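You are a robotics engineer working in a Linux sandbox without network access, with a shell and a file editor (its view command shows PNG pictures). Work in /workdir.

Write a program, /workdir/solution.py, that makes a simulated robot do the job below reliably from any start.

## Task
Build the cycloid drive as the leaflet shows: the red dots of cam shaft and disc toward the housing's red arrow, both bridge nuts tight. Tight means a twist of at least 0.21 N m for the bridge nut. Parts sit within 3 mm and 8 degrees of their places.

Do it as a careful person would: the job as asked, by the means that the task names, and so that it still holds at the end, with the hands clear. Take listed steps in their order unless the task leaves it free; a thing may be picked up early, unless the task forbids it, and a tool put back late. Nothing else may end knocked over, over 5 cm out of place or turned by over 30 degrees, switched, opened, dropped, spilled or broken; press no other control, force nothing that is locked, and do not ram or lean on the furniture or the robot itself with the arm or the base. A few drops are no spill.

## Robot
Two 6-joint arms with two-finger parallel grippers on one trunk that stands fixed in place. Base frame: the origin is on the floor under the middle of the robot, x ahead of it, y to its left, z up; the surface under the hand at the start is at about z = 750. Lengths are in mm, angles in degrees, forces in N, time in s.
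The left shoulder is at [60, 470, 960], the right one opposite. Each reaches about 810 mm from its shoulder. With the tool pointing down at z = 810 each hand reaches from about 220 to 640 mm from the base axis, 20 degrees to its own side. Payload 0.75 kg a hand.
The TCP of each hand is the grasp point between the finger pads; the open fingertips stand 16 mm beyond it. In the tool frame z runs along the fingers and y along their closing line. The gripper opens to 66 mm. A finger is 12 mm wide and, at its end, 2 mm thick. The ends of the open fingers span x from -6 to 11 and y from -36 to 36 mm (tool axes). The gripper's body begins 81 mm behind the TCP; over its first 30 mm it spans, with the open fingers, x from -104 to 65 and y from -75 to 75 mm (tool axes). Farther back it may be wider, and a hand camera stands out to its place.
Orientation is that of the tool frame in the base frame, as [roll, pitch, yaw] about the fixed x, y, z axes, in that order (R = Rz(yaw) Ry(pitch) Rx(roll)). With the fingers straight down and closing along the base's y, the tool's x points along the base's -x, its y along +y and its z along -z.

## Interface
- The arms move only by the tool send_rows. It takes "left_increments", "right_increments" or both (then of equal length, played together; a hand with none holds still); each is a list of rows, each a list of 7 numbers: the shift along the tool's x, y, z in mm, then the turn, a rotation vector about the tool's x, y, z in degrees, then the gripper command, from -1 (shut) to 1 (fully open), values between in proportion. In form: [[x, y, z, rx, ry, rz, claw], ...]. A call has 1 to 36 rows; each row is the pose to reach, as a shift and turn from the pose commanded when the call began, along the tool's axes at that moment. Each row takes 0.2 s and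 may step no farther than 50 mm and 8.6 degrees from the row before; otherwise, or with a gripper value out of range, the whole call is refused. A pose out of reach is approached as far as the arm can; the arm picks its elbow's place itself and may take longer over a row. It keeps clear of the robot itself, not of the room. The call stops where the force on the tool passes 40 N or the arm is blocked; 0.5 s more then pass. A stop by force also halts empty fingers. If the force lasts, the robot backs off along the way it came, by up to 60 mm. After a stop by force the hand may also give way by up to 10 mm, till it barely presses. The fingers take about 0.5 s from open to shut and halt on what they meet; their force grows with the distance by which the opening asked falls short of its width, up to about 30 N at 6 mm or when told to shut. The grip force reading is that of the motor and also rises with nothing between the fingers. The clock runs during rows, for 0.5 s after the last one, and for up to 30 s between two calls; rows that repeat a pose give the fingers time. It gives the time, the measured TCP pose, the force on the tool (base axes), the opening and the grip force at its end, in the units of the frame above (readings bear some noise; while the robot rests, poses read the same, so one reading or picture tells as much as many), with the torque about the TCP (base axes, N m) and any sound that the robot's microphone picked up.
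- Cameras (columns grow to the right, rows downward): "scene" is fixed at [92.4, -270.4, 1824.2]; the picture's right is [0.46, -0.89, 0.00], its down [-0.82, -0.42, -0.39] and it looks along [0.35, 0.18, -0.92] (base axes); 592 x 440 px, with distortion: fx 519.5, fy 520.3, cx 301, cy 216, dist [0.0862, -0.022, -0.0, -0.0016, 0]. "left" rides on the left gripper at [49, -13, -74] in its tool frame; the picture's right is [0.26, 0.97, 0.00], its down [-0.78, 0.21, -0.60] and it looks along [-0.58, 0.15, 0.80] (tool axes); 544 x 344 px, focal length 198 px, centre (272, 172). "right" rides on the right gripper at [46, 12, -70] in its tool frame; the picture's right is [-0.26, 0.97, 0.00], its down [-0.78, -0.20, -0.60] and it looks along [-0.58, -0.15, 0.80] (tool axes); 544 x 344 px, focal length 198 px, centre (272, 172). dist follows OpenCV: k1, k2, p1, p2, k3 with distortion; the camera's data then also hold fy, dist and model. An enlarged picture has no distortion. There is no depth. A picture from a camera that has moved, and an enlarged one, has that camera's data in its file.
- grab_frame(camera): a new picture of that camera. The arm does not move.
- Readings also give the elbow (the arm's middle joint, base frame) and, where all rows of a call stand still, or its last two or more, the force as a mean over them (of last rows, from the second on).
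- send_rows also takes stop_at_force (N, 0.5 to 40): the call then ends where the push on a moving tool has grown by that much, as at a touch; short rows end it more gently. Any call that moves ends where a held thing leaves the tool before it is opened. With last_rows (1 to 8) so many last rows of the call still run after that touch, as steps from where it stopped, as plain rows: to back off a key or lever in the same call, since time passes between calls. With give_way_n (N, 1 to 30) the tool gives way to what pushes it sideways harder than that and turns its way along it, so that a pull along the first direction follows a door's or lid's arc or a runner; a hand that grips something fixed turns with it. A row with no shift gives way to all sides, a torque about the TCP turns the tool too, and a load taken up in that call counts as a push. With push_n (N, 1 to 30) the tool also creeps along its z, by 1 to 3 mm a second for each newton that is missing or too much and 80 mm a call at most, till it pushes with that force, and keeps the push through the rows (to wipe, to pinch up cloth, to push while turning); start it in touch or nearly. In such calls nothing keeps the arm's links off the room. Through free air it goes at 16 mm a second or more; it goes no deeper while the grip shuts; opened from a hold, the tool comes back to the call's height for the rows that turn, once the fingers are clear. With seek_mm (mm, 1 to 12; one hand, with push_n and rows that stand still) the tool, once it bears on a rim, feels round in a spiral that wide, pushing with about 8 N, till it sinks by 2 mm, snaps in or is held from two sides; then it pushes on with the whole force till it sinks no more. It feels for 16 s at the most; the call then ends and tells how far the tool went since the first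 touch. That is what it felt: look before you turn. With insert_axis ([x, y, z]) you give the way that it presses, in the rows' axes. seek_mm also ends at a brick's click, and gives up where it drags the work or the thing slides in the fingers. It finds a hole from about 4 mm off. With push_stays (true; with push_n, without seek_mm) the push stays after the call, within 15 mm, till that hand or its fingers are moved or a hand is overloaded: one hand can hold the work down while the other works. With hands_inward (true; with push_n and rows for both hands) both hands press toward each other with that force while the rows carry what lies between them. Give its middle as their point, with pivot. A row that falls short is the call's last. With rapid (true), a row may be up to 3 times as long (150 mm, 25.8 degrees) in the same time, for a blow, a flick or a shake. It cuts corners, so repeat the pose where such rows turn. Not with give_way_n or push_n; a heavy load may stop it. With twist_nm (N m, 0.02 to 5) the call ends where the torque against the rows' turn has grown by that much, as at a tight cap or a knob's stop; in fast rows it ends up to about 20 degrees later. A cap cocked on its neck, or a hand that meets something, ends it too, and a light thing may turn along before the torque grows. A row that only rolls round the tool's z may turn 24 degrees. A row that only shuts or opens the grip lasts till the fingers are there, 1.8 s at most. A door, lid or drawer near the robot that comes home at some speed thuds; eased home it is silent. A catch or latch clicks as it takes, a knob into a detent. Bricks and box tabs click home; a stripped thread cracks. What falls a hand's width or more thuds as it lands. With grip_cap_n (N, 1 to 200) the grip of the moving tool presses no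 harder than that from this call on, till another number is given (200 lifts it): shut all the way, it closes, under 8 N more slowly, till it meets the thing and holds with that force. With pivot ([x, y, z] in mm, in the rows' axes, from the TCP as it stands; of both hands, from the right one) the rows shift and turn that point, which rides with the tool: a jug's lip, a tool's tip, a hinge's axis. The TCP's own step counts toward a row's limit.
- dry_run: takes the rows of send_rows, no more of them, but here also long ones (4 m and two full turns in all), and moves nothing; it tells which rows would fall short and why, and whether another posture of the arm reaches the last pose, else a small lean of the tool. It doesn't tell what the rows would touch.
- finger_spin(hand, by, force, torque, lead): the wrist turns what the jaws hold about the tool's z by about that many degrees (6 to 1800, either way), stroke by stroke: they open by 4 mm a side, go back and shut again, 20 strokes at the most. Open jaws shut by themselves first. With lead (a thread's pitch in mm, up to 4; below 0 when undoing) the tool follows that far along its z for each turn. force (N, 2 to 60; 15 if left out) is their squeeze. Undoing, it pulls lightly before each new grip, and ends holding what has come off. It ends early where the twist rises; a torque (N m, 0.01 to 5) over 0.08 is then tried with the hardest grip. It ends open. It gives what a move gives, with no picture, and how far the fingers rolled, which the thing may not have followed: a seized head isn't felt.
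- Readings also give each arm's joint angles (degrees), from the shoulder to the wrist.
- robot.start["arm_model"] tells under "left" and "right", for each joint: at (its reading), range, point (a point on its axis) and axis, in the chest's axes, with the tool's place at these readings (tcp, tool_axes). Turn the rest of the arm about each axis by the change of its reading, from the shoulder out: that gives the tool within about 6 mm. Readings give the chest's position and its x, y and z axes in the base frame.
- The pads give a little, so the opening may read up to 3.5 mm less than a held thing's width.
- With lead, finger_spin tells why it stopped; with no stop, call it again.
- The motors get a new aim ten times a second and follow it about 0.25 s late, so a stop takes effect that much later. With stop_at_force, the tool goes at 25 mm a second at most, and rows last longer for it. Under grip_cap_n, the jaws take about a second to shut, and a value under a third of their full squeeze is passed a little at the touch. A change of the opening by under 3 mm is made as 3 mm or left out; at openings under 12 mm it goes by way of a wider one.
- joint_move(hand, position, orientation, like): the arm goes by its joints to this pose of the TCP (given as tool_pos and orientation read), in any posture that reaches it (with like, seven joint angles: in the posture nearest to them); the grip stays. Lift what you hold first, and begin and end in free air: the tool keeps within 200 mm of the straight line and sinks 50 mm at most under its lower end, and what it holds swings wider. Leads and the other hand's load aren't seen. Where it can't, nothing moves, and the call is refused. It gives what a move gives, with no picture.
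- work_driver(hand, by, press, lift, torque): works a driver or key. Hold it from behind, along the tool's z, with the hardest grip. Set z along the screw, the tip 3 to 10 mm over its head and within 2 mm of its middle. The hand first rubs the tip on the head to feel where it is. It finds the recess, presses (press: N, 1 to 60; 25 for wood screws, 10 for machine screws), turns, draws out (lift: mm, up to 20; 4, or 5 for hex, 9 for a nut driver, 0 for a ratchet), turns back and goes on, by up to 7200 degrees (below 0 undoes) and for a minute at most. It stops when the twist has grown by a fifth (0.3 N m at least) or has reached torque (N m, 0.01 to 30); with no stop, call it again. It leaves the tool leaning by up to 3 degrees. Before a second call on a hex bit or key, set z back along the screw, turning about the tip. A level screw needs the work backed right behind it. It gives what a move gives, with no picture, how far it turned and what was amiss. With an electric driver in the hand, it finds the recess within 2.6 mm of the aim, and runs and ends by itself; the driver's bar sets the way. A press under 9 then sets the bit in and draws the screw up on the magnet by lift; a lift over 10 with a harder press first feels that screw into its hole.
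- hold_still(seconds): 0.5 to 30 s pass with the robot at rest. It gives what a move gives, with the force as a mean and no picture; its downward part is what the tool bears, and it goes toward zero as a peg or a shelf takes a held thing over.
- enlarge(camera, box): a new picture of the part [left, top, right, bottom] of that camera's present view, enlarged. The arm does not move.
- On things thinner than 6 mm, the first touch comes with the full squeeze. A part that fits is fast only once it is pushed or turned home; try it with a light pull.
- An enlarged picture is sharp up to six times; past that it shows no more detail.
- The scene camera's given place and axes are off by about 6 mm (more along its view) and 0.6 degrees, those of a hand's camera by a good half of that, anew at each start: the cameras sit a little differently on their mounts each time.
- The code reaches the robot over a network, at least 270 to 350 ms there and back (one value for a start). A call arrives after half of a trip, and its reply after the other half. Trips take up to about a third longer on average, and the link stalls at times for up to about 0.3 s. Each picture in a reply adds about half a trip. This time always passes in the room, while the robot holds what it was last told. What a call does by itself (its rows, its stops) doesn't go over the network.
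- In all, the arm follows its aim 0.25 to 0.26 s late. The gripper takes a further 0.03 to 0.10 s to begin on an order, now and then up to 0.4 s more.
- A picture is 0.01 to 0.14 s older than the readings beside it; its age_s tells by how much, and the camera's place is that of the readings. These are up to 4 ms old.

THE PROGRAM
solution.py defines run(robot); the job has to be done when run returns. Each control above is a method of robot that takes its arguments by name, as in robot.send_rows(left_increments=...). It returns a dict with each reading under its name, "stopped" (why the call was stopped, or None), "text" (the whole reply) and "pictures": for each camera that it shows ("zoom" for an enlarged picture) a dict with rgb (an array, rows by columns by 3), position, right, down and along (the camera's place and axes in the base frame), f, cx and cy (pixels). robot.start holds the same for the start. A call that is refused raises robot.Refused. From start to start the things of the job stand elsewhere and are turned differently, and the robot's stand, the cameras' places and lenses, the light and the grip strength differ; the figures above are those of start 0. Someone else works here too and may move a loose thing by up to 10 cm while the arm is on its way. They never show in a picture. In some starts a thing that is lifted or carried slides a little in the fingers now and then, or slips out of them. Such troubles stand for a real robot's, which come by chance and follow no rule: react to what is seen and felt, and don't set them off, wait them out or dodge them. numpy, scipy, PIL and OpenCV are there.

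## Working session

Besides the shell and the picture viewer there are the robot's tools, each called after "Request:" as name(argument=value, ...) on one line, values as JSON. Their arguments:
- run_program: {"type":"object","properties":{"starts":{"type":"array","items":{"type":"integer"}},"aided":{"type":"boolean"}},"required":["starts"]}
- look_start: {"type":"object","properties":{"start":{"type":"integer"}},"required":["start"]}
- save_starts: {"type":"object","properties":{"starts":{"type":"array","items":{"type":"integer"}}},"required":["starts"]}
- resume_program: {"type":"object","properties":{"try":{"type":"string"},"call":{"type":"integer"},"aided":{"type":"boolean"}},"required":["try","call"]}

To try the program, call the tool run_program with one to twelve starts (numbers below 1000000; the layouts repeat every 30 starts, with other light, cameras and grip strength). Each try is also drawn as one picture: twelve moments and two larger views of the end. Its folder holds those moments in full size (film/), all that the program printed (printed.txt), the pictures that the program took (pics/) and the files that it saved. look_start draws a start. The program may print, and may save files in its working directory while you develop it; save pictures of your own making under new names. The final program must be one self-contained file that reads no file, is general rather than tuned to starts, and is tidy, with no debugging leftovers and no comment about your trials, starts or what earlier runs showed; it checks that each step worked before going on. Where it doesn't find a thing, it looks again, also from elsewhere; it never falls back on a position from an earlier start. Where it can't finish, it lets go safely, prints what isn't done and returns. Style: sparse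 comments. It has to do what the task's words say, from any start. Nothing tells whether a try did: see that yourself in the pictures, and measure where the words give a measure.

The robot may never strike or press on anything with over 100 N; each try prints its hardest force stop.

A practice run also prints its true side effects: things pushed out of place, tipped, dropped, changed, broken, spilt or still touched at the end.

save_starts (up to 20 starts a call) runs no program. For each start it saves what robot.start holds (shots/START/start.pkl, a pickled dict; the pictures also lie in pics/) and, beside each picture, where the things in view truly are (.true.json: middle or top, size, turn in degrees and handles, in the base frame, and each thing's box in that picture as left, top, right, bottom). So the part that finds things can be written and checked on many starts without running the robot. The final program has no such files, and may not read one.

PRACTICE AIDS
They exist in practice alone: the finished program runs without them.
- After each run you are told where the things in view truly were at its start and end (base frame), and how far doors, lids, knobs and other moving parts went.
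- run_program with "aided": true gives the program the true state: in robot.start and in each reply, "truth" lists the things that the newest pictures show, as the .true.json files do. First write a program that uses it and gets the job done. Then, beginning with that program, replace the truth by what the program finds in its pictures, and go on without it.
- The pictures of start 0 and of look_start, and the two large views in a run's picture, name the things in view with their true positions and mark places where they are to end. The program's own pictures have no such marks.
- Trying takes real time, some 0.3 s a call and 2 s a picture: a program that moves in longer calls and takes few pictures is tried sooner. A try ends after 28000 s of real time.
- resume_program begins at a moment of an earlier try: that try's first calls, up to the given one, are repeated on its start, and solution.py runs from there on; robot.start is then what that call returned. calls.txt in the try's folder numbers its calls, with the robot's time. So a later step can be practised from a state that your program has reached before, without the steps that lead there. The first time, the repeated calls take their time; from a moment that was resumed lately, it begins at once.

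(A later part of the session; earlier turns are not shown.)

```bash
cd /workdir && sed -n '/DONE ring pin/,$p' runs/024_start1/trace.txt | grep -v "  steer" | sed 's/  */ /g' | cut -c1-170 | head -50
```

```text
 727 #353 install DONE ring pin cpu 44
 727 #353 STATE pins
 727 #353 STATE f353
 926 #468 sweep 57 views
 953 #473 study cam shaft k42 n2 sc 0.57 [470.64 74.7 756.6 ] lean 88.0 d [ 0.3 -1.88 -0.65 4.86 -76.52 1.53]
 953 #473 collect cam shaft [(471, 75, 757, 88, 0.56)]
 953 #473 search cam shaft
 964 #477 study cam shaft k44 n2 sc 0.55 [468.92 74.65 759.14] lean 89.7 d [ -1.86 -0.05 3.26 -8.03 107.41 -1.97]
 975 #480 see grip cam shaft k46 sc 0.51 sh 1.00 d [-0.34 1.31 -1.2 0.02 0.36 -0.44]
 986 #486 grip right cam shaft [469. 75. 761.] lean 90 tilt 45 None F[ 9. 9. -4.] op26.1
 986 #486 STATE f486
 1028 #511 sweep 12 views
 1039 #515 study cam shaft k47 n2 sc 0.53 [470.72 77.26 757.88] lean 85.4 d [ 0.56 -0.09 -3.18 2.23 153.41 -7.32]
 1039 #515 collect cam shaft [(471, 77, 758, 85, 0.51)]
 1039 #515 search_near cam shaft [468.92 74.65 760.61]
 1049 #519 study cam shaft k49 n2 sc 0.54 [470.81 77.18 757.31] lean 85.2 d [ 0.16 -0.09 -0.34 -0.3 -1.46 -0.02]
 1061 #522 see grip cam shaft k51 sc 0.44 sh 1.00 d [ 0.09 -0.47 0.45 -0.59 -0.8 1.16]
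 1069 #526 grip right cam shaft [471. 77. 758.] lean 85 tilt 45 [-1.05 0.07 -0.23 0.01 0.2 0.1 ] F[3. 3. 2.] op8.7
 1069 #526 best_stop right seat [322. -28. 767.] 0
 1078 #529 see inspect cam shaft k52 sc 0.47 sh 0.85 d [0. 0. 0. 0. 0. 0.]
 1078 #529 see inspect cam shaft k53 sc 0.47 sh 0.85 d [0. 0. 0. 0. 0. 0.]
 1078 #529 see inspect cam shaft k54 sc 0.66 sh 0.87 d [ 1.58 -1.39 3.03 0.98 5.88 -0.99]
 1078 #529 inspect False [ 1.96 -0.4 21.64] [-0.78 0.03 -0.63]
 1078 #529 insert False F[1. 1. 1.] op8.7
 1078 #529 best_stop right seat [322. -28. 767.] 0
 1082 #531 see inspect cam shaft k55 sc 0.63 sh 0.86 d [-0.97 -0.44 1. 1.2 -1.9 0.66]
 1082 #531 inspect True [ 1.85 -0.64 21.63] [-0.75 0.03 -0.66]
 1082 #532 see sight_housing housing k56 sc 0.73 sh 0.34 d [ 0.31 -0.43 -0.33 -0.19 -0.11 -0.2 ]
 1096 #537 wiggle F[-1. 0. 6.] op8.7
 1096 #537 enter True 8.9 [-0.9 6.27 6. 0.64 -0.36]
 1103 #540 STOPPED send_rows stopped in row 13 (right hand): the held thing left the tool; the commanded pose is now the measured one
 1106 #542 wiggle raised Stopped('stopped in row 13 (right hand): the held thing left the tool; the commanded pose is now the measured one')
 1106 #542 press raised Stopped('stopped in row 13 (right hand): the held thing left the tool; the commanded pose is now the measured one')
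 1106 #542 insert raised Stopped('stopped in row 13 (right hand): the held thing left the tool; the commanded pose is now the measured one')
 1106 #542 best_stop right seat [322. -28. 767.] 0
 1110 #543 inspect raised Slipped()
 1110 #543 insert raised Slipped()
 1110 #543 STATE f543
 1148 #566 sweep 11 views
 1164 #571 study cam shaft k57 n2 sc 0.60 [308.5 -2.44 781. ] lean 88.5 d [ -1.22 -1.36 -2.03 -33.52 57.1 -3.19]
 1164 #571 collect cam shaft [(308, -2, 782, 88, 0.5)]
 1164 #571 search_near cam shaft [398.93 17.57 822.49]
 1176 #575 study cam shaft k59 n2 sc 0.61 [308.6 -2.49 780.62] lean 88.0 d [ 0.01 -0.11 -2. -2.22 4.51 -0.06]
 1176 #575 install raised Unfinished('no grip suits a cam shaft')
 1182 #577 END {'shaft': -1, 'disc': -167, 'flange': -114}
```

```bash
cd /workdir && ls && wc -l src/* && cat build.py && cat trace.py
```

```text
__pycache__
an1.py
an2.py
an3.py
an4.py
build.py
c1.py
c2.py
c3.py
cal.pkl
cal8.pkl
cal9.pkl
d9.py
dev.py
e1.py
e2.py
e2a.txt
e2b.txt
e3.py
e4.py
e5.py
e6.py
e7.py
ed.py
f1.py
f2.pkl
f2.py
f3.py
f4.py
g1.py
g2.py
g3.py
g4.py
g5.py
inhand.pkl
kin.py
lib.py
m1.py
m2.py
m3.py
m4.py
mats30.pkl
metro.py
montage.py
off.py
pics
runs
sh1.py
shots
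solution.py
src
src_bak1
src_bak2
st1.py
st2.py
start0
t1.py
t2.py
t3.py
t4.py
t5.py
t6.py
t7.py
t8.py
t9.py
top.py
top.txt
trace.py
v
   195 src/10_geometry.py
   193 src/20_parts.py
   207 src/30_view.py
   279 src/40_arm.py
    89 src/45_survey.py
   228 src/48_find.py
   114 src/50_room.py
   235 src/60_bench.py
   124 src/70_plan.py
   437 src/80_job.py
    20 src/90_run.py
  2121 total
import glob,sys
s=''.join(open(f).read() for f in sorted(glob.glob('/workdir/src/*.py')))
open('/workdir/lib.py','w').write(s)
if sys.argv[1:]!=['-']:
    open('/workdir/solution.py','w').write(s+''.join(open(f).read() for f in sys.argv[1:]))

# ======== development harness ========
import sys, os, pickle, time, traceback
sys.path.insert(0,'/workdir')
np.set_printoptions(precision=2,suppress=True,linewidth=220)
LOG=open('trace.txt','w'); NOW=[0.0,0]; NK=[0]; TRUTH=[None]; KEEP=[False]
U=np.r_[1,1,1,DEG,DEG,DEG]
def say(*a): print(f'{NOW[0]:6.0f} #{NOW[1]}',*a,file=LOG,flush=True)
class Rec2:
    def __init__(s,robot):
        s._r=robot; s.start=robot.start; s.Refused=robot.Refused
        if 'left' not in s.start.get('pictures',{}) or 'right' not in s.start['pictures']: s.start=pickle.load(open('/workdir/shots/0/start.pkl','rb'))
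    def __getattr__(s,name):
        def f(**kw):
            NOW[1]+=1
            r=getattr(s._r,name)(**kw); NOW[0]=r.get('time_s',NOW[0])
            tr={t['name']:t for t in r.get('truth',[]) or []}
            if 'drive housing' in tr: TRUTH[0]={n.split()[-1]:round(float(wrap((tr[n]['yaw']-tr['drive housing']['yaw'])*DEG)/DEG)) for n in('cam shaft','lobed disc','output flange') if n in tr}
            if r.get('stopped'): say('STOPPED',name,r['stopped'])
            for l in r.get('text','').split('\n'):
                if 'sound' in l.lower() or 'crack' in l or 'thud' in l: say('SOUND',l[:150])
            return r
        return f
def keep(view,items,name):
    im=np.clip(255*(view.rgb/230.)**.7,0,255).astype(np.uint8)
    for sh,T,oth in items:
        P,_,_=view.contour(sh,T,oth)
        for u in view.project(P): cv2.circle(im,tuple(int(round(a*16)) for a in u),8,(0,255,0),-1,cv2.LINE_AA,4)
    cv2.imwrite(f'k{NK[0]:03d}_{name}.jpg',im[...,::-1]); NK[0]+=1
_sharpen=sharpen
def sharpen(thing,view,others=(),*a,**k):
    was=thing.pose; f=_sharpen(thing,view,others,*a,**k); who=sys._getframe(1).f_code.co_name
    if who not in('search_parts','scrutinise','survey','<listcomp>'):
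        say(f'  see {who} {thing.kind.name} k{NK[0]} sc {f.score:.2f} sh {f.share:.2f} d',gap(was,thing.pose)/U); keep(view,[(thing.shape,f.pose,others)],who)
    return f
_scr=scrutinise
def scrutinise(thing,views,others):
    was=thing.pose; s=_scr(thing,views,others); say(f'  study {thing.kind.name} k{NK[0]} n{len(views)} sc {s:.2f}',thing.middle,'lean',round(lean(thing.pose)/DEG,1),'d',gap(was,thing.pose)/U)
    for v in views: keep(v,[(thing.shape,_sharpen(Thing(thing.kind,thing.pose,1.5,.2*DEG),v,others).pose,others)],'study')
    return s
_af=align_flange
def align_flange(fl,views,others):
    t=_af(fl,views,others); say('  flange yaw',round(yaw_of(fl.pose)/DEG,1),f'k{NK[0]}',np.round(t[::6]),t.max().round())
    for v in views:
        p=_sharpen(Thing(FLANGE,fl.pose,2,.2*DEG),v,others).pose; keep(v,[(flange_pins(),p,[(Shape().rod(36,17.3,22.3),p)])],'flange')
def wrapm(cls,name,fmt):
    f=getattr(cls,name)
    def g(*a,**k):
        try: r=f(*a,**k)
        except Exception as e: say(' ',name,'raised',repr(e)); raise
        say(' ',name,*fmt(r,*a,**k)); return r
    setattr(cls,name,g)
def st(a): return f"F{np.array(a.reply[a.side+'_ft_force']).round()} op{a.opening}"
def off(a,target):
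    p=inverse(target)@a.tool@a.load.pose; return np.r_[(a.tool@a.load.pose)[:3,3]-target[:3,3],lean(p)/DEG,yaw_of(p)/DEG]
wrapm(Arm,'steer',lambda r,a,*x,**k:(r,st(a)))
wrapm(Hands,'enter',lambda r,s,a,t,g,d=0:(r,g,off(a,t)))
wrapm(Hands,'wiggle',lambda r,s,a:(st(a),))
wrapm(Hands,'press',lambda r,s,a,t:(r,off(a,t),st(a)))
wrapm(Hands,'mesh',lambda r,s,a,t:(r,off(a,t),st(a)))
wrapm(Hands,'start_thread',lambda r,s,a,t,u:(r,len(u),off(a,t),st(a)))
wrapm(Hands,'stroke',lambda r,s,a,q:(r,len(q),a.reply[a.side+'_ft_torque'],'z',round(a.tool[2,3]-TABLE-PLATE-NUT_LEVEL-TIP,1),st(a)))
_fo=Arm.follow
def follow(a,aims):
    _fo(a,aims)
    if a.twist>0.17 and a.opening<31: say('  twist',len(aims),a.twist,round((a.aim-a.joints)[5]/DEG,1),st(a))
Arm.follow=follow
wrapm(Hands,'grip_again',lambda r,s,a,t:(r,a.tool[:3,3]-t[0,:3,3],st(a)))
wrapm(Hands,'screw_down',lambda r,s,n:(r,))
wrapm(Hands,'insert',lambda r,s,a,p,seat:(r is not None,st(a)))
wrapm(Hands,'grip',lambda r,s,a,t,h,p=None:(a.side,t.kind.name,t.middle.round(),'lean',round(lean(t.pose)/DEG),'tilt',round(float(tilt_of(h))/DEG),None if r is None else gap(a.tool,r@h)/U,st(a)))
wrapm(Hands,'inspect',lambda r,s,a:(r,carry(a.load.pose,Z*a.load.kind.level),a.load.pose[:3,2]))
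wrapm(Hands,'set_down',lambda r,s,a,p,blind=0:(p[:3,3],round(lean(p)/DEG),blind))
wrapm(Hands,'measure',lambda r,s,p,h=None:(r,p.kind.name,'yaw',round(yaw_of(p.pose)/DEG,1),TRUTH[0] if p.kind is not PIN else ''))
wrapm(Hands,'twist',lambda r,s,p,an:(round(an/DEG),))
wrapm(Fitter,'install',lambda r,s,k,seats:('DONE',k.name,f'cpu {time.process_time():.0f}'))
wrapm(Fitter,'take_off',lambda r,s,p:())
wrapm(Bench,'follow_housing',lambda r,s,a:(s.housing.pose[:3,3],yaw_of(s.housing.pose)/DEG))
wrapm(Bench,'search_near',lambda r,s,k,p:(k.name,p))
wrapm(Plan,'best_stop',lambda r,s,a,aside=0:(a.side,'seat' if r[1] else 'spot',r[0][:3,3].round(),round(lean(r[0])/DEG)))
wrapm(Bench,'sweep',lambda r,*a:(len(r),'views'))
wrapm(Bench,'search',lambda r,s,k:(k.name,))
wrapm(Bench,'calibrate_arm',lambda r,s,a:(a.side,r,len(s.sightings),a.errors[:6]/DEG))
wrapm(Bench,'collect',lambda r,s,k,*a:(k.name,[(*t.middle.round().astype(int).tolist(),round(lean(t.pose)/DEG),round(float(getattr(t,'score',0)),2)) for t in s.loose if t.kind is k]))
_pl=Arm.play
def play(a,rows):
    was=a.joints; r=_pl(a,rows); rep=np.array(a.reply[a.side+'_joint angles'])
    if sys._getframe(1).f_code.co_name=='send' and (np.abs(a.aim-a.joints).max()>5*DEG or abs(rep[5]-a.joints[4]/DEG)>1):
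        say('ASTRAY',a.side,len(rows),'from',(was/DEG).round(),'aim',(a.aim/DEG).round(),'is',(a.joints/DEG).round(),'rep',rep,[l[:200] for l in a.reply['text'].split('\n') if not l.startswith(('left_','right_','chest','time'))])
    return r
Arm.play=play
KINDS={k.name:k for k in (HOUSING,MAT,STAND,PIN,SHAFT,BUSH,DISC,FLANGE,BRIDGE,NUT)}
def dump(f,name):
    b=f.bench; P=lambda L:[(t.kind.name,t.pose) for t in L]
    pickle.dump(dict(call=NOW[1],housing=b.housing.pose,mats=P(b.mats),loose=P(b.loose),fitted=P(b.fitted),extent=b.extent,busy=b.busy.side,rails=[p for _,p in b.rails],
        arms={a.side:dict(errors=a.errors,aim=a.aim,ways=a.ways,claw=a.claw,given_mount=a.given_mount,joints=a.joints,load=a.load and (a.load.kind.name,a.load.pose),wide=(a.wide.focal,a.wide.centre)) for a in b.arms}),open(f'state_{name}.pkl','wb'))
    say('STATE',name)
def restore(b,path):
    d=pickle.load(open(path,'rb')); NOW[1]=d['call']; T=lambda L:[Thing(KINDS[n],p) for n,p in L]
    b.housing=Thing(HOUSING,d['housing']); b.mats=T(d['mats']); b.loose=T(d['loose']); b.fitted=T(d['fitted']); b.extent=d['extent']; b.rails=[(Shape().slab(32,60,-RAILS,0),p) for p in d['rails']]
    for a in b.arms:
        e=dict(d['arms'][a.side]); w=e.pop('wide'); a.wide=View(Image(np.zeros((344,544,3),np.uint8)),*w,np.eye(4)); a.__dict__.update(e); a.load=a.load and Thing(KINDS[a.load[0]],a.load[1])
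        if a.side==d['busy']: b.busy=a
    for a in b.arms: a.read(a.robot.hold_still(seconds=0.5))
    return d
def truth(r,*names):
    return [(t['name'][-6:],t['centre'],t['yaw'],t['tilt'],{k:v for k,v in t.items() if k not in('name','centre','yaw','tilt','size','foot_top_z','box')}) for t in r.get('truth',[]) if any(n in t['name'] for n in names)]

def staged(name):
    f=getattr(Fitter,name)
    def g(s): f(s); dump(s,name[4:])
    setattr(Fitter,name,g)
for n in ('pins','shaft','bush','disc','flange','bridge','nuts'): staged('fit_'+n)
_ft=Fitter.fetch
def fetch(s,kind,seats): dump(s,f'f{NOW[1]}'); return _ft(s,kind,seats)
Fitter.fetch=fetch
_run=run
def run(robot):
    try:
        R=Rec2(robot); _run(R); verdict(R)
    except Exception: say(traceback.format_exc()); print('CRASH',traceback.format_exc()[-300:])
def verdict(R):
    if 'truth' not in R.start: return
    r=R.grab_frame(camera='scene'); pickle.dump(r.get('truth'),open('end_truth.pkl','wb')); say('END',TRUTH[0])
def resume(robot,path,*names):
    f=Fitter(Rec2(robot)); restore(f.bench,path)
    try:
        for n in names: getattr(f,'fit_'+n)()
        f.withdraw()
    except Exception: say(traceback.format_exc()); print('FAILED',traceback.format_exc()[-300:])
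```

```bash
cd /workdir && cat src/10_geometry.py src/20_parts.py
```

```text
"""Assembles the cycloid drive with two soft arms and their hand cameras.

Lengths are in mm, angles in radians. A pose is a 4 x 4 matrix. A part's frame has its origin in
the middle of its foot, z up its axis and x toward its red mark.
"""
import contextlib
import copy
import functools
import itertools

import cv2
import numpy as np
from scipy.optimize import least_squares
from scipy.spatial import ConvexHull
from scipy.spatial.transform import Rotation

DEG = np.pi / 180
X, Y, Z = np.eye(3)


# ---------------------------------------------------------------- geometry

def unit(v):
    return v / (np.linalg.norm(v, axis=-1, keepdims=True) + 1e-12)


def norm(v):
    return float(np.linalg.norm(v))


def wrap(angle, period=2 * np.pi):
    return (angle + period / 2) % period - period / 2


def heading(v):
    return float(np.arctan2(v[1], v[0]))


def polar(radius, angle, z=0.0):
    return np.stack(np.broadcast_arrays(radius * np.cos(angle), radius * np.sin(angle), z), -1)


def shift(v):
    pose = np.eye(4)
    pose[:3, 3] = v
    return pose


def turn(vector):
    pose = np.eye(4)
    pose[:3, :3] = cv2.Rodrigues(np.asarray(vector, float))[0]
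    return pose


def turn_of(pose):
    return Rotation.from_matrix(pose[:3, :3]).as_rotvec()


def inverse(pose):
    out = np.eye(4)
    out[:3, :3] = pose[:3, :3].T
    out[:3, 3] = -pose[:3, :3].T @ pose[:3, 3]
    return out


def carry(pose, points):
    return np.asarray(points, float) @ pose[:3, :3].T + pose[:3, 3]


def nudge(pose, step):
    """Shifts by step[:3] and turns by step[3:] about the pose's origin, along the outer axes."""
    out = turn(step[3:]) @ pose
    out[:3, 3] = pose[:3, 3] + step[:3]
    return out


def gap(pose, other):
    """The nudge that takes pose to other."""
    return np.r_[other[:3, 3] - pose[:3, 3], turn_of(other @ inverse(pose))]


def lean(pose):
    return float(np.arccos(np.clip(pose[2, 2], -1, 1)))


def yaw_of(pose):
    return float(np.arctan2(pose[1, 0] - pose[0, 1], pose[0, 0] + pose[1, 1]))


def standing(position, yaw=0.0):
    return shift(position) @ turn(Z * yaw)


def upright(pose, z):
    return standing([*pose[:2, 3], z], yaw_of(pose))


class Solid:
    """A convex body, as the planes that bound it."""

    def __init__(self, corners):
        self.corners = np.asarray(corners, float)
        self.planes = np.unique(ConvexHull(self.corners).equations.round(5), axis=0)
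        self.middle = (self.corners.min(0) + self.corners.max(0)) / 2
        self.radius = np.linalg.norm(self.corners - self.middle, axis=1).max()

    def distance(self, points):
        return (points @ self.planes[:, :3].T + self.planes[:, 3]).max(-1)

    def hides(self, points, eye, margin):
        ray = eye - points
        along = np.clip(((self.middle - points) * ray).sum(1) / (ray * ray).sum(1), 0, 1)
        off = np.linalg.norm(points + along[:, None] * ray - self.middle, axis=1)
        near = off < self.radius + abs(margin)
        if near.any():
            start = points[near] @ self.planes[:, :3].T + self.planes[:, 3] - margin
            slope = ray[near] @ self.planes[:, :3].T
            slope[np.abs(slope) < 1e-9] = 1e-9
            cut = -start / slope
            enter = np.where(slope < 0, cut, 0).max(1)
            leave = np.where(slope > 0, cut, 1).min(1)
            near[near] = np.maximum(enter, 0) < np.minimum(leave, 1)
        return near


def block(low, high):
    return Solid(list(itertools.product(*zip(low, high))))


class Shape:
    """The edges that a thing shows and the solids that it is made of."""

    def __init__(self, step=1.5):
        self.step = step
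        self.points = np.zeros((0, 3))
        self.tangents = np.zeros((0, 3))
        self.rods = []
        self.solids = []

    def edge(self, points, tangents):
        self.points = np.r_[self.points, points]
        self.tangents = np.r_[self.tangents, np.broadcast_to(unit(tangents), points.shape)]
        return self

    def spread(self, length):
        count = max(2, int(length / self.step + 0.37))
        return (np.arange(count) + 0.5) / count

    def line(self, a, b):
        a, b = np.asarray(a, float), np.asarray(b, float)
        return self.edge(a + self.spread(norm(b - a))[:, None] * (b - a), b - a)

    def polygon(self, corners):
        for a, b in zip(corners, np.roll(corners, -1, 0)):
            self.line(a, b)
        return self

    def circle(self, radius, z, at=(0, 0)):
        angle = self.spread(2 * np.pi * radius) * 2 * np.pi
        return self.edge(polar(radius, angle, z) + [at[0], at[1], 0], polar(1, angle + np.pi / 2))

    def rod(self, radius, low, high, at=(0, 0), chamfers=(0, 0), rims=(True, True)):
        rings = []
        for z, way, chamfer, rim in zip((low, high), (1, -1), chamfers, rims):
            for r, h in sorted({(radius - chamfer, z), (radius, z + way * chamfer)}):
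                rings.append(polar(r, np.arange(24) * np.pi / 12, h) + [at[0], at[1], 0])
                if rim:
                    self.circle(r, h, at)
        self.rods.append((radius, low + chamfers[0], high - chamfers[1], np.array([at[0], at[1], 0.0])))
        self.solids.append(Solid(np.concatenate(rings)))
        return self

    def slab(self, x, y, low, high):
        self.solids.append(block((-x, -y, low), (x, y, high)))
        return self.polygon(np.array([(x, y, high), (-x, y, high), (-x, -y, high), (x, -y, high)]))

    def hides(self, points, eye, margin):
        hidden = np.zeros(len(points), bool)
        for solid in self.solids:
            hidden |= solid.hides(points, eye, margin)
        return hidden

    def outline(self, eye):
        """The edge points that face the eye, and their tangents."""
        points, tangents = [self.points], [self.tangents]
        for radius, low, high, at in self.rods:
            way = eye - at
            half = np.arccos(min(1.0, radius / (np.hypot(way[0], way[1]) + 1e-9)))
            z = low + self.spread(high - low) * (high - low)
            for side in (half, -half):
                points.append(polar(radius, heading(way) + side, z) + at)
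                tangents.append(np.tile(Z, (len(z), 1)))
        points, tangents = np.concatenate(points), np.concatenate(tangents)
        front = ~self.hides(points, eye, -0.15)
        return points[front], tangents[front]


# ---------------------------------------------------------------- parts

TABLE = 750.0
MAT_SIDE, MAT_HEIGHT, RAILS = 240.0, 8.0, 7.0
PLATE = 25.8
RING = polar(45.0, np.arange(9) * 40 * DEG)
POSTS = np.array([(0, 68.0, 0), (0, -68.0, 0)])
ECCENTRIC = 3.0
BRIDGE_LEVEL, NUT_LEVEL, STUD = 26.3, 36.3, 45.35


class Kind:
    """What all parts of one sort share.

    period: the turn about z after which it looks the same, 0 for any.
    width, level: the width between the fingers, and the height at which their tips hold it.
    slant: a tilt of the hand that is still fine for fitting it.
    marks: points that are red.
    detail: the most pixels to a mm at which its outline is smooth.
    """

    def __init__(self, name, shape, period=0.0, width=0.0, level=0.0, slant=10 * DEG, marks=(), stain=None,
                 rolls=False, reversible=False, detail=30.0):
        self.name, self.shape, self.period = name, shape, period
        self.width, self.level, self.slant = width, level, slant
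        self.marks = np.array(marks, float).reshape(-1, 3)
        self.stain, self.rolls, self.reversible, self.detail = stain, rolls, reversible, detail
        self.corners = np.concatenate([solid.corners for solid in shape.solids])
        self.height = self.corners[:, 2].max()
        self.radius = np.linalg.norm(self.corners[:, :2], axis=1).max()
        self.middle = Z * self.height / 2
        self.span = 2 * np.linalg.norm(self.corners - self.middle, axis=1).max()


def housing_shape():
    shape = Shape(2.0).slab(64, 82, 12, PLATE)
    shape.solids.append(block((-66, -85, 0), (66, 85, 12)))
    shape.circle(5.17, PLATE)
    for hole in RING:
        shape.circle(6.17, PLATE, hole)
    for post in POSTS:
        shape.rod(7.5, PLATE, PLATE + BRIDGE_LEVEL, post, rims=(False, True))
        shape.rod(3.0, PLATE + BRIDGE_LEVEL, PLATE + STUD, post, chamfers=(0, 1.05), rims=(False, True))
    return shape.polygon(np.array([(53.55, 0, 0), (63, 6, 0), (63, -6, 0)]) + Z * (PLATE + 0.25))


def shaft_shape():
    shape = Shape(1.2).rod(5, 0, 8.9, chamfers=(1.2, 0), rims=(True, False))
    shape.rod(9, 8.9, 28.7, (ECCENTRIC, 0), chamfers=(0, 1.15))
    shape.rod(5, 28.7, 55.6, chamfers=(0, 1.2), rims=(False, True)).circle(2.3, 28.8, (7.95, 0))
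    bar = Shape(0.6).polygon(np.array([(0, 0.95, 55.7), (3.7, 0.95, 55.7), (3.7, -0.95, 55.7), (0, -0.95, 55.7)]))
    return shape.edge(bar.points, bar.tangents)


def disc_shape():
    t = np.arange(150) * 2 * np.pi / 150
    tangent = unit(polar(45, t + np.pi / 2) - polar(9 * ECCENTRIC, 9 * t + np.pi / 2))
    profile = polar(45, t) - polar(ECCENTRIC, 9 * t) - 6.65 * np.cross(tangent, Z)
    shape = Shape(2.0).edge(profile + Z * 8.1, tangent).rod(19.4, 8.1, 20, rims=(False, True))
    shape.solids.append(Solid([p + Z * z for p in profile[::3] for z in (0, 8.1)]))
    for hole in polar(29.1, (22.5 + 90 * np.arange(4)) * DEG):
        shape.circle(6.65, 8.1, hole)
    return shape.circle(15.4, 20).circle(3.35, 8.2, (29.5, -2.65)).circle(5.25, 8.2, (29.5, -2.65))


def flange_shape():
    shape = Shape(2.0).rod(36, 17.3, 22.3).rod(14, 22.3, 42.5, rims=(False, True)).circle(5.43, 42.5)
    shape.solids += flange_pins().solids
    return shape


def flange_pins():
    shape = Shape(0.7)
    for pin in polar(29.1, (22.5 + 90 * np.arange(4)) * DEG):
        shape.rod(3.0, 0, 17.3, pin, chamfers=(0.8, 0), rims=(False, False))
    return shape


def bridge_shape():
    shape = Shape(2.0).slab(22.6, 80, 0, 10).circle(14.7, 10)
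    for post in POSTS:
        shape.circle(3.6, 10, post)
    return shape


def nut_shape():
    shape = Shape(1.5).rod(15.05, 4.7, 15).circle(3.05, 15)
    shape.solids += Shape().rod(7.5, 0, 4.7).solids
    return shape


def mat_shape():
    return Shape(6.0).slab(MAT_SIDE / 2, MAT_SIDE / 2, 0, MAT_HEIGHT)


HOUSING = Kind("housing", housing_shape(), 2 * np.pi, marks=[(60, 0, PLATE + 0.3)])
MAT = Kind("mat", mat_shape(), np.pi / 2)
STAND = Kind("stand", Shape(1.5).rod(15, 0, 6).circle(6, 6), stain="dark")
PIN = Kind("ring pin", Shape(1.2).rod(6, 0, 26, chamfers=(1.2, 1.2)), 0, 12, 15, 24 * DEG,
           rolls=True, reversible=True)
SHAFT = Kind("cam shaft", shaft_shape(), 2 * np.pi, 10, 41, 20 * DEG, [(7.95, 0, 28.9), (2, 0, 55.8)], "dark",
             rolls=True)
BUSH = Kind("bush", Shape(1.5).rod(15, 0, 19.2).circle(9.45, 19.2).circle(9.45, 0), 0, 30, 9, 14 * DEG,
            stain="warm", rolls=True, reversible=True)
DISC = Kind("lobed disc", disc_shape(), 2 * np.pi, 38.8, 13, marks=[(29.5, -2.65, 8.3)], stain="warm")
FLANGE = Kind("output flange", flange_shape(), np.pi / 2, 28, 29)
BRIDGE = Kind("bridge plate", bridge_shape(), np.pi, 45.2, 3, stain="blue")
NUT = Kind("bridge nut", nut_shape(), 0, 30.5, 7, 4 * DEG, stain="warm", detail=1.6)


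class Thing:
    """A part, with its pose and the covariance of a nudge from that pose."""

    def __init__(self, kind, pose, place=3.0, angle=3 * DEG):
        self.kind, self.shape, self.pose = kind, kind.shape, pose
        self.doubt(place, angle)

    def doubt(self, place, angle):
        self.spread = np.diag(np.r_[np.ones(3) * place, np.ones(3) * angle] ** 2)

    def turn_by(self, vector):
        self.pose = shift(self.middle) @ turn(vector) @ shift(-self.middle) @ self.pose

    def learn(self, firmness, pull):
        self.spread = np.linalg.inv(np.linalg.inv(self.spread) + firmness)
        self.pose = nudge(self.pose, self.spread @ pull)

    @property
    def middle(self):
        return carry(self.pose, self.kind.middle)

    @property
    def corners(self):
        return carry(self.pose, self.kind.corners)

    @property
    def body(self):
        return self.shape, self.pose


# ---------------------------------------------------------------- the hand

TIP = 16.0
PAD_X = 3.3
FINGER_SECTIONS = [(TIP, -1.7, 8.3, 0.0, 1.7), (-15, -12.3, 14.8, 3.15, 14.9), (-33, -18, 27, 5, 24),
                   (-50, -18, 30, 5, 26), (-81, -18, 20, 5, 26)]


def finger_corners(section, side, opening):
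    z, back, front, inner, outer = section
    return np.array([(x, side * (opening / 2 + y), z)
                     for x, y in ((back, inner), (front, inner), (front, outer), (back, outer))])


def finger_solids(opening):
    shape = Shape()
    for side in (1, -1):
        rings = [finger_corners(section, side, opening) for section in FINGER_SECTIONS]
        shape.solids += [Solid(np.concatenate(part)) for part in (rings[:2], rings[1:3], rings[2:])]
    return shape


def finger_edges(opening):
    shape = Shape(1.0)
    for side in (1, -1):
        tip, root = (finger_corners(section, side, opening) for section in FINGER_SECTIONS[:2])
        shape.line(tip[0], tip[1]).line(tip[0], root[0]).line(tip[2], root[2])
    return shape


def finger_points(opening):
    points = []
    for side in (1, -1):
        rings = np.array([finger_corners(section, side, opening) for section in FINGER_SECTIONS])
        rings = np.concatenate([rings, (rings + np.roll(rings, 1, 1)) / 2], 1)
        for low, high, count in zip(rings, rings[1:], (6, 2, 2, 2)):
            points += [low + (high - low) * k / count for k in range(count)]
    return np.concatenate(points)


def lattice(xs, ys, zs):
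    return np.array(list(itertools.product(xs, ys, zs)), float)


BODY_POINTS = np.concatenate([
    lattice((-25, 25), np.linspace(-75, 75, 7), (-81, -110)),
    lattice((40, 68), (-28, 0, 28), (-68, -95)),
    lattice((-104, -80, -55), (-32, 0, 32), (-85,)),
    lattice((-120,), (-32, 0, 32), (-105, -130, -155)),
    lattice((-35, 35), (-35, 35), (-140, -170, -200, -230)),
])
```

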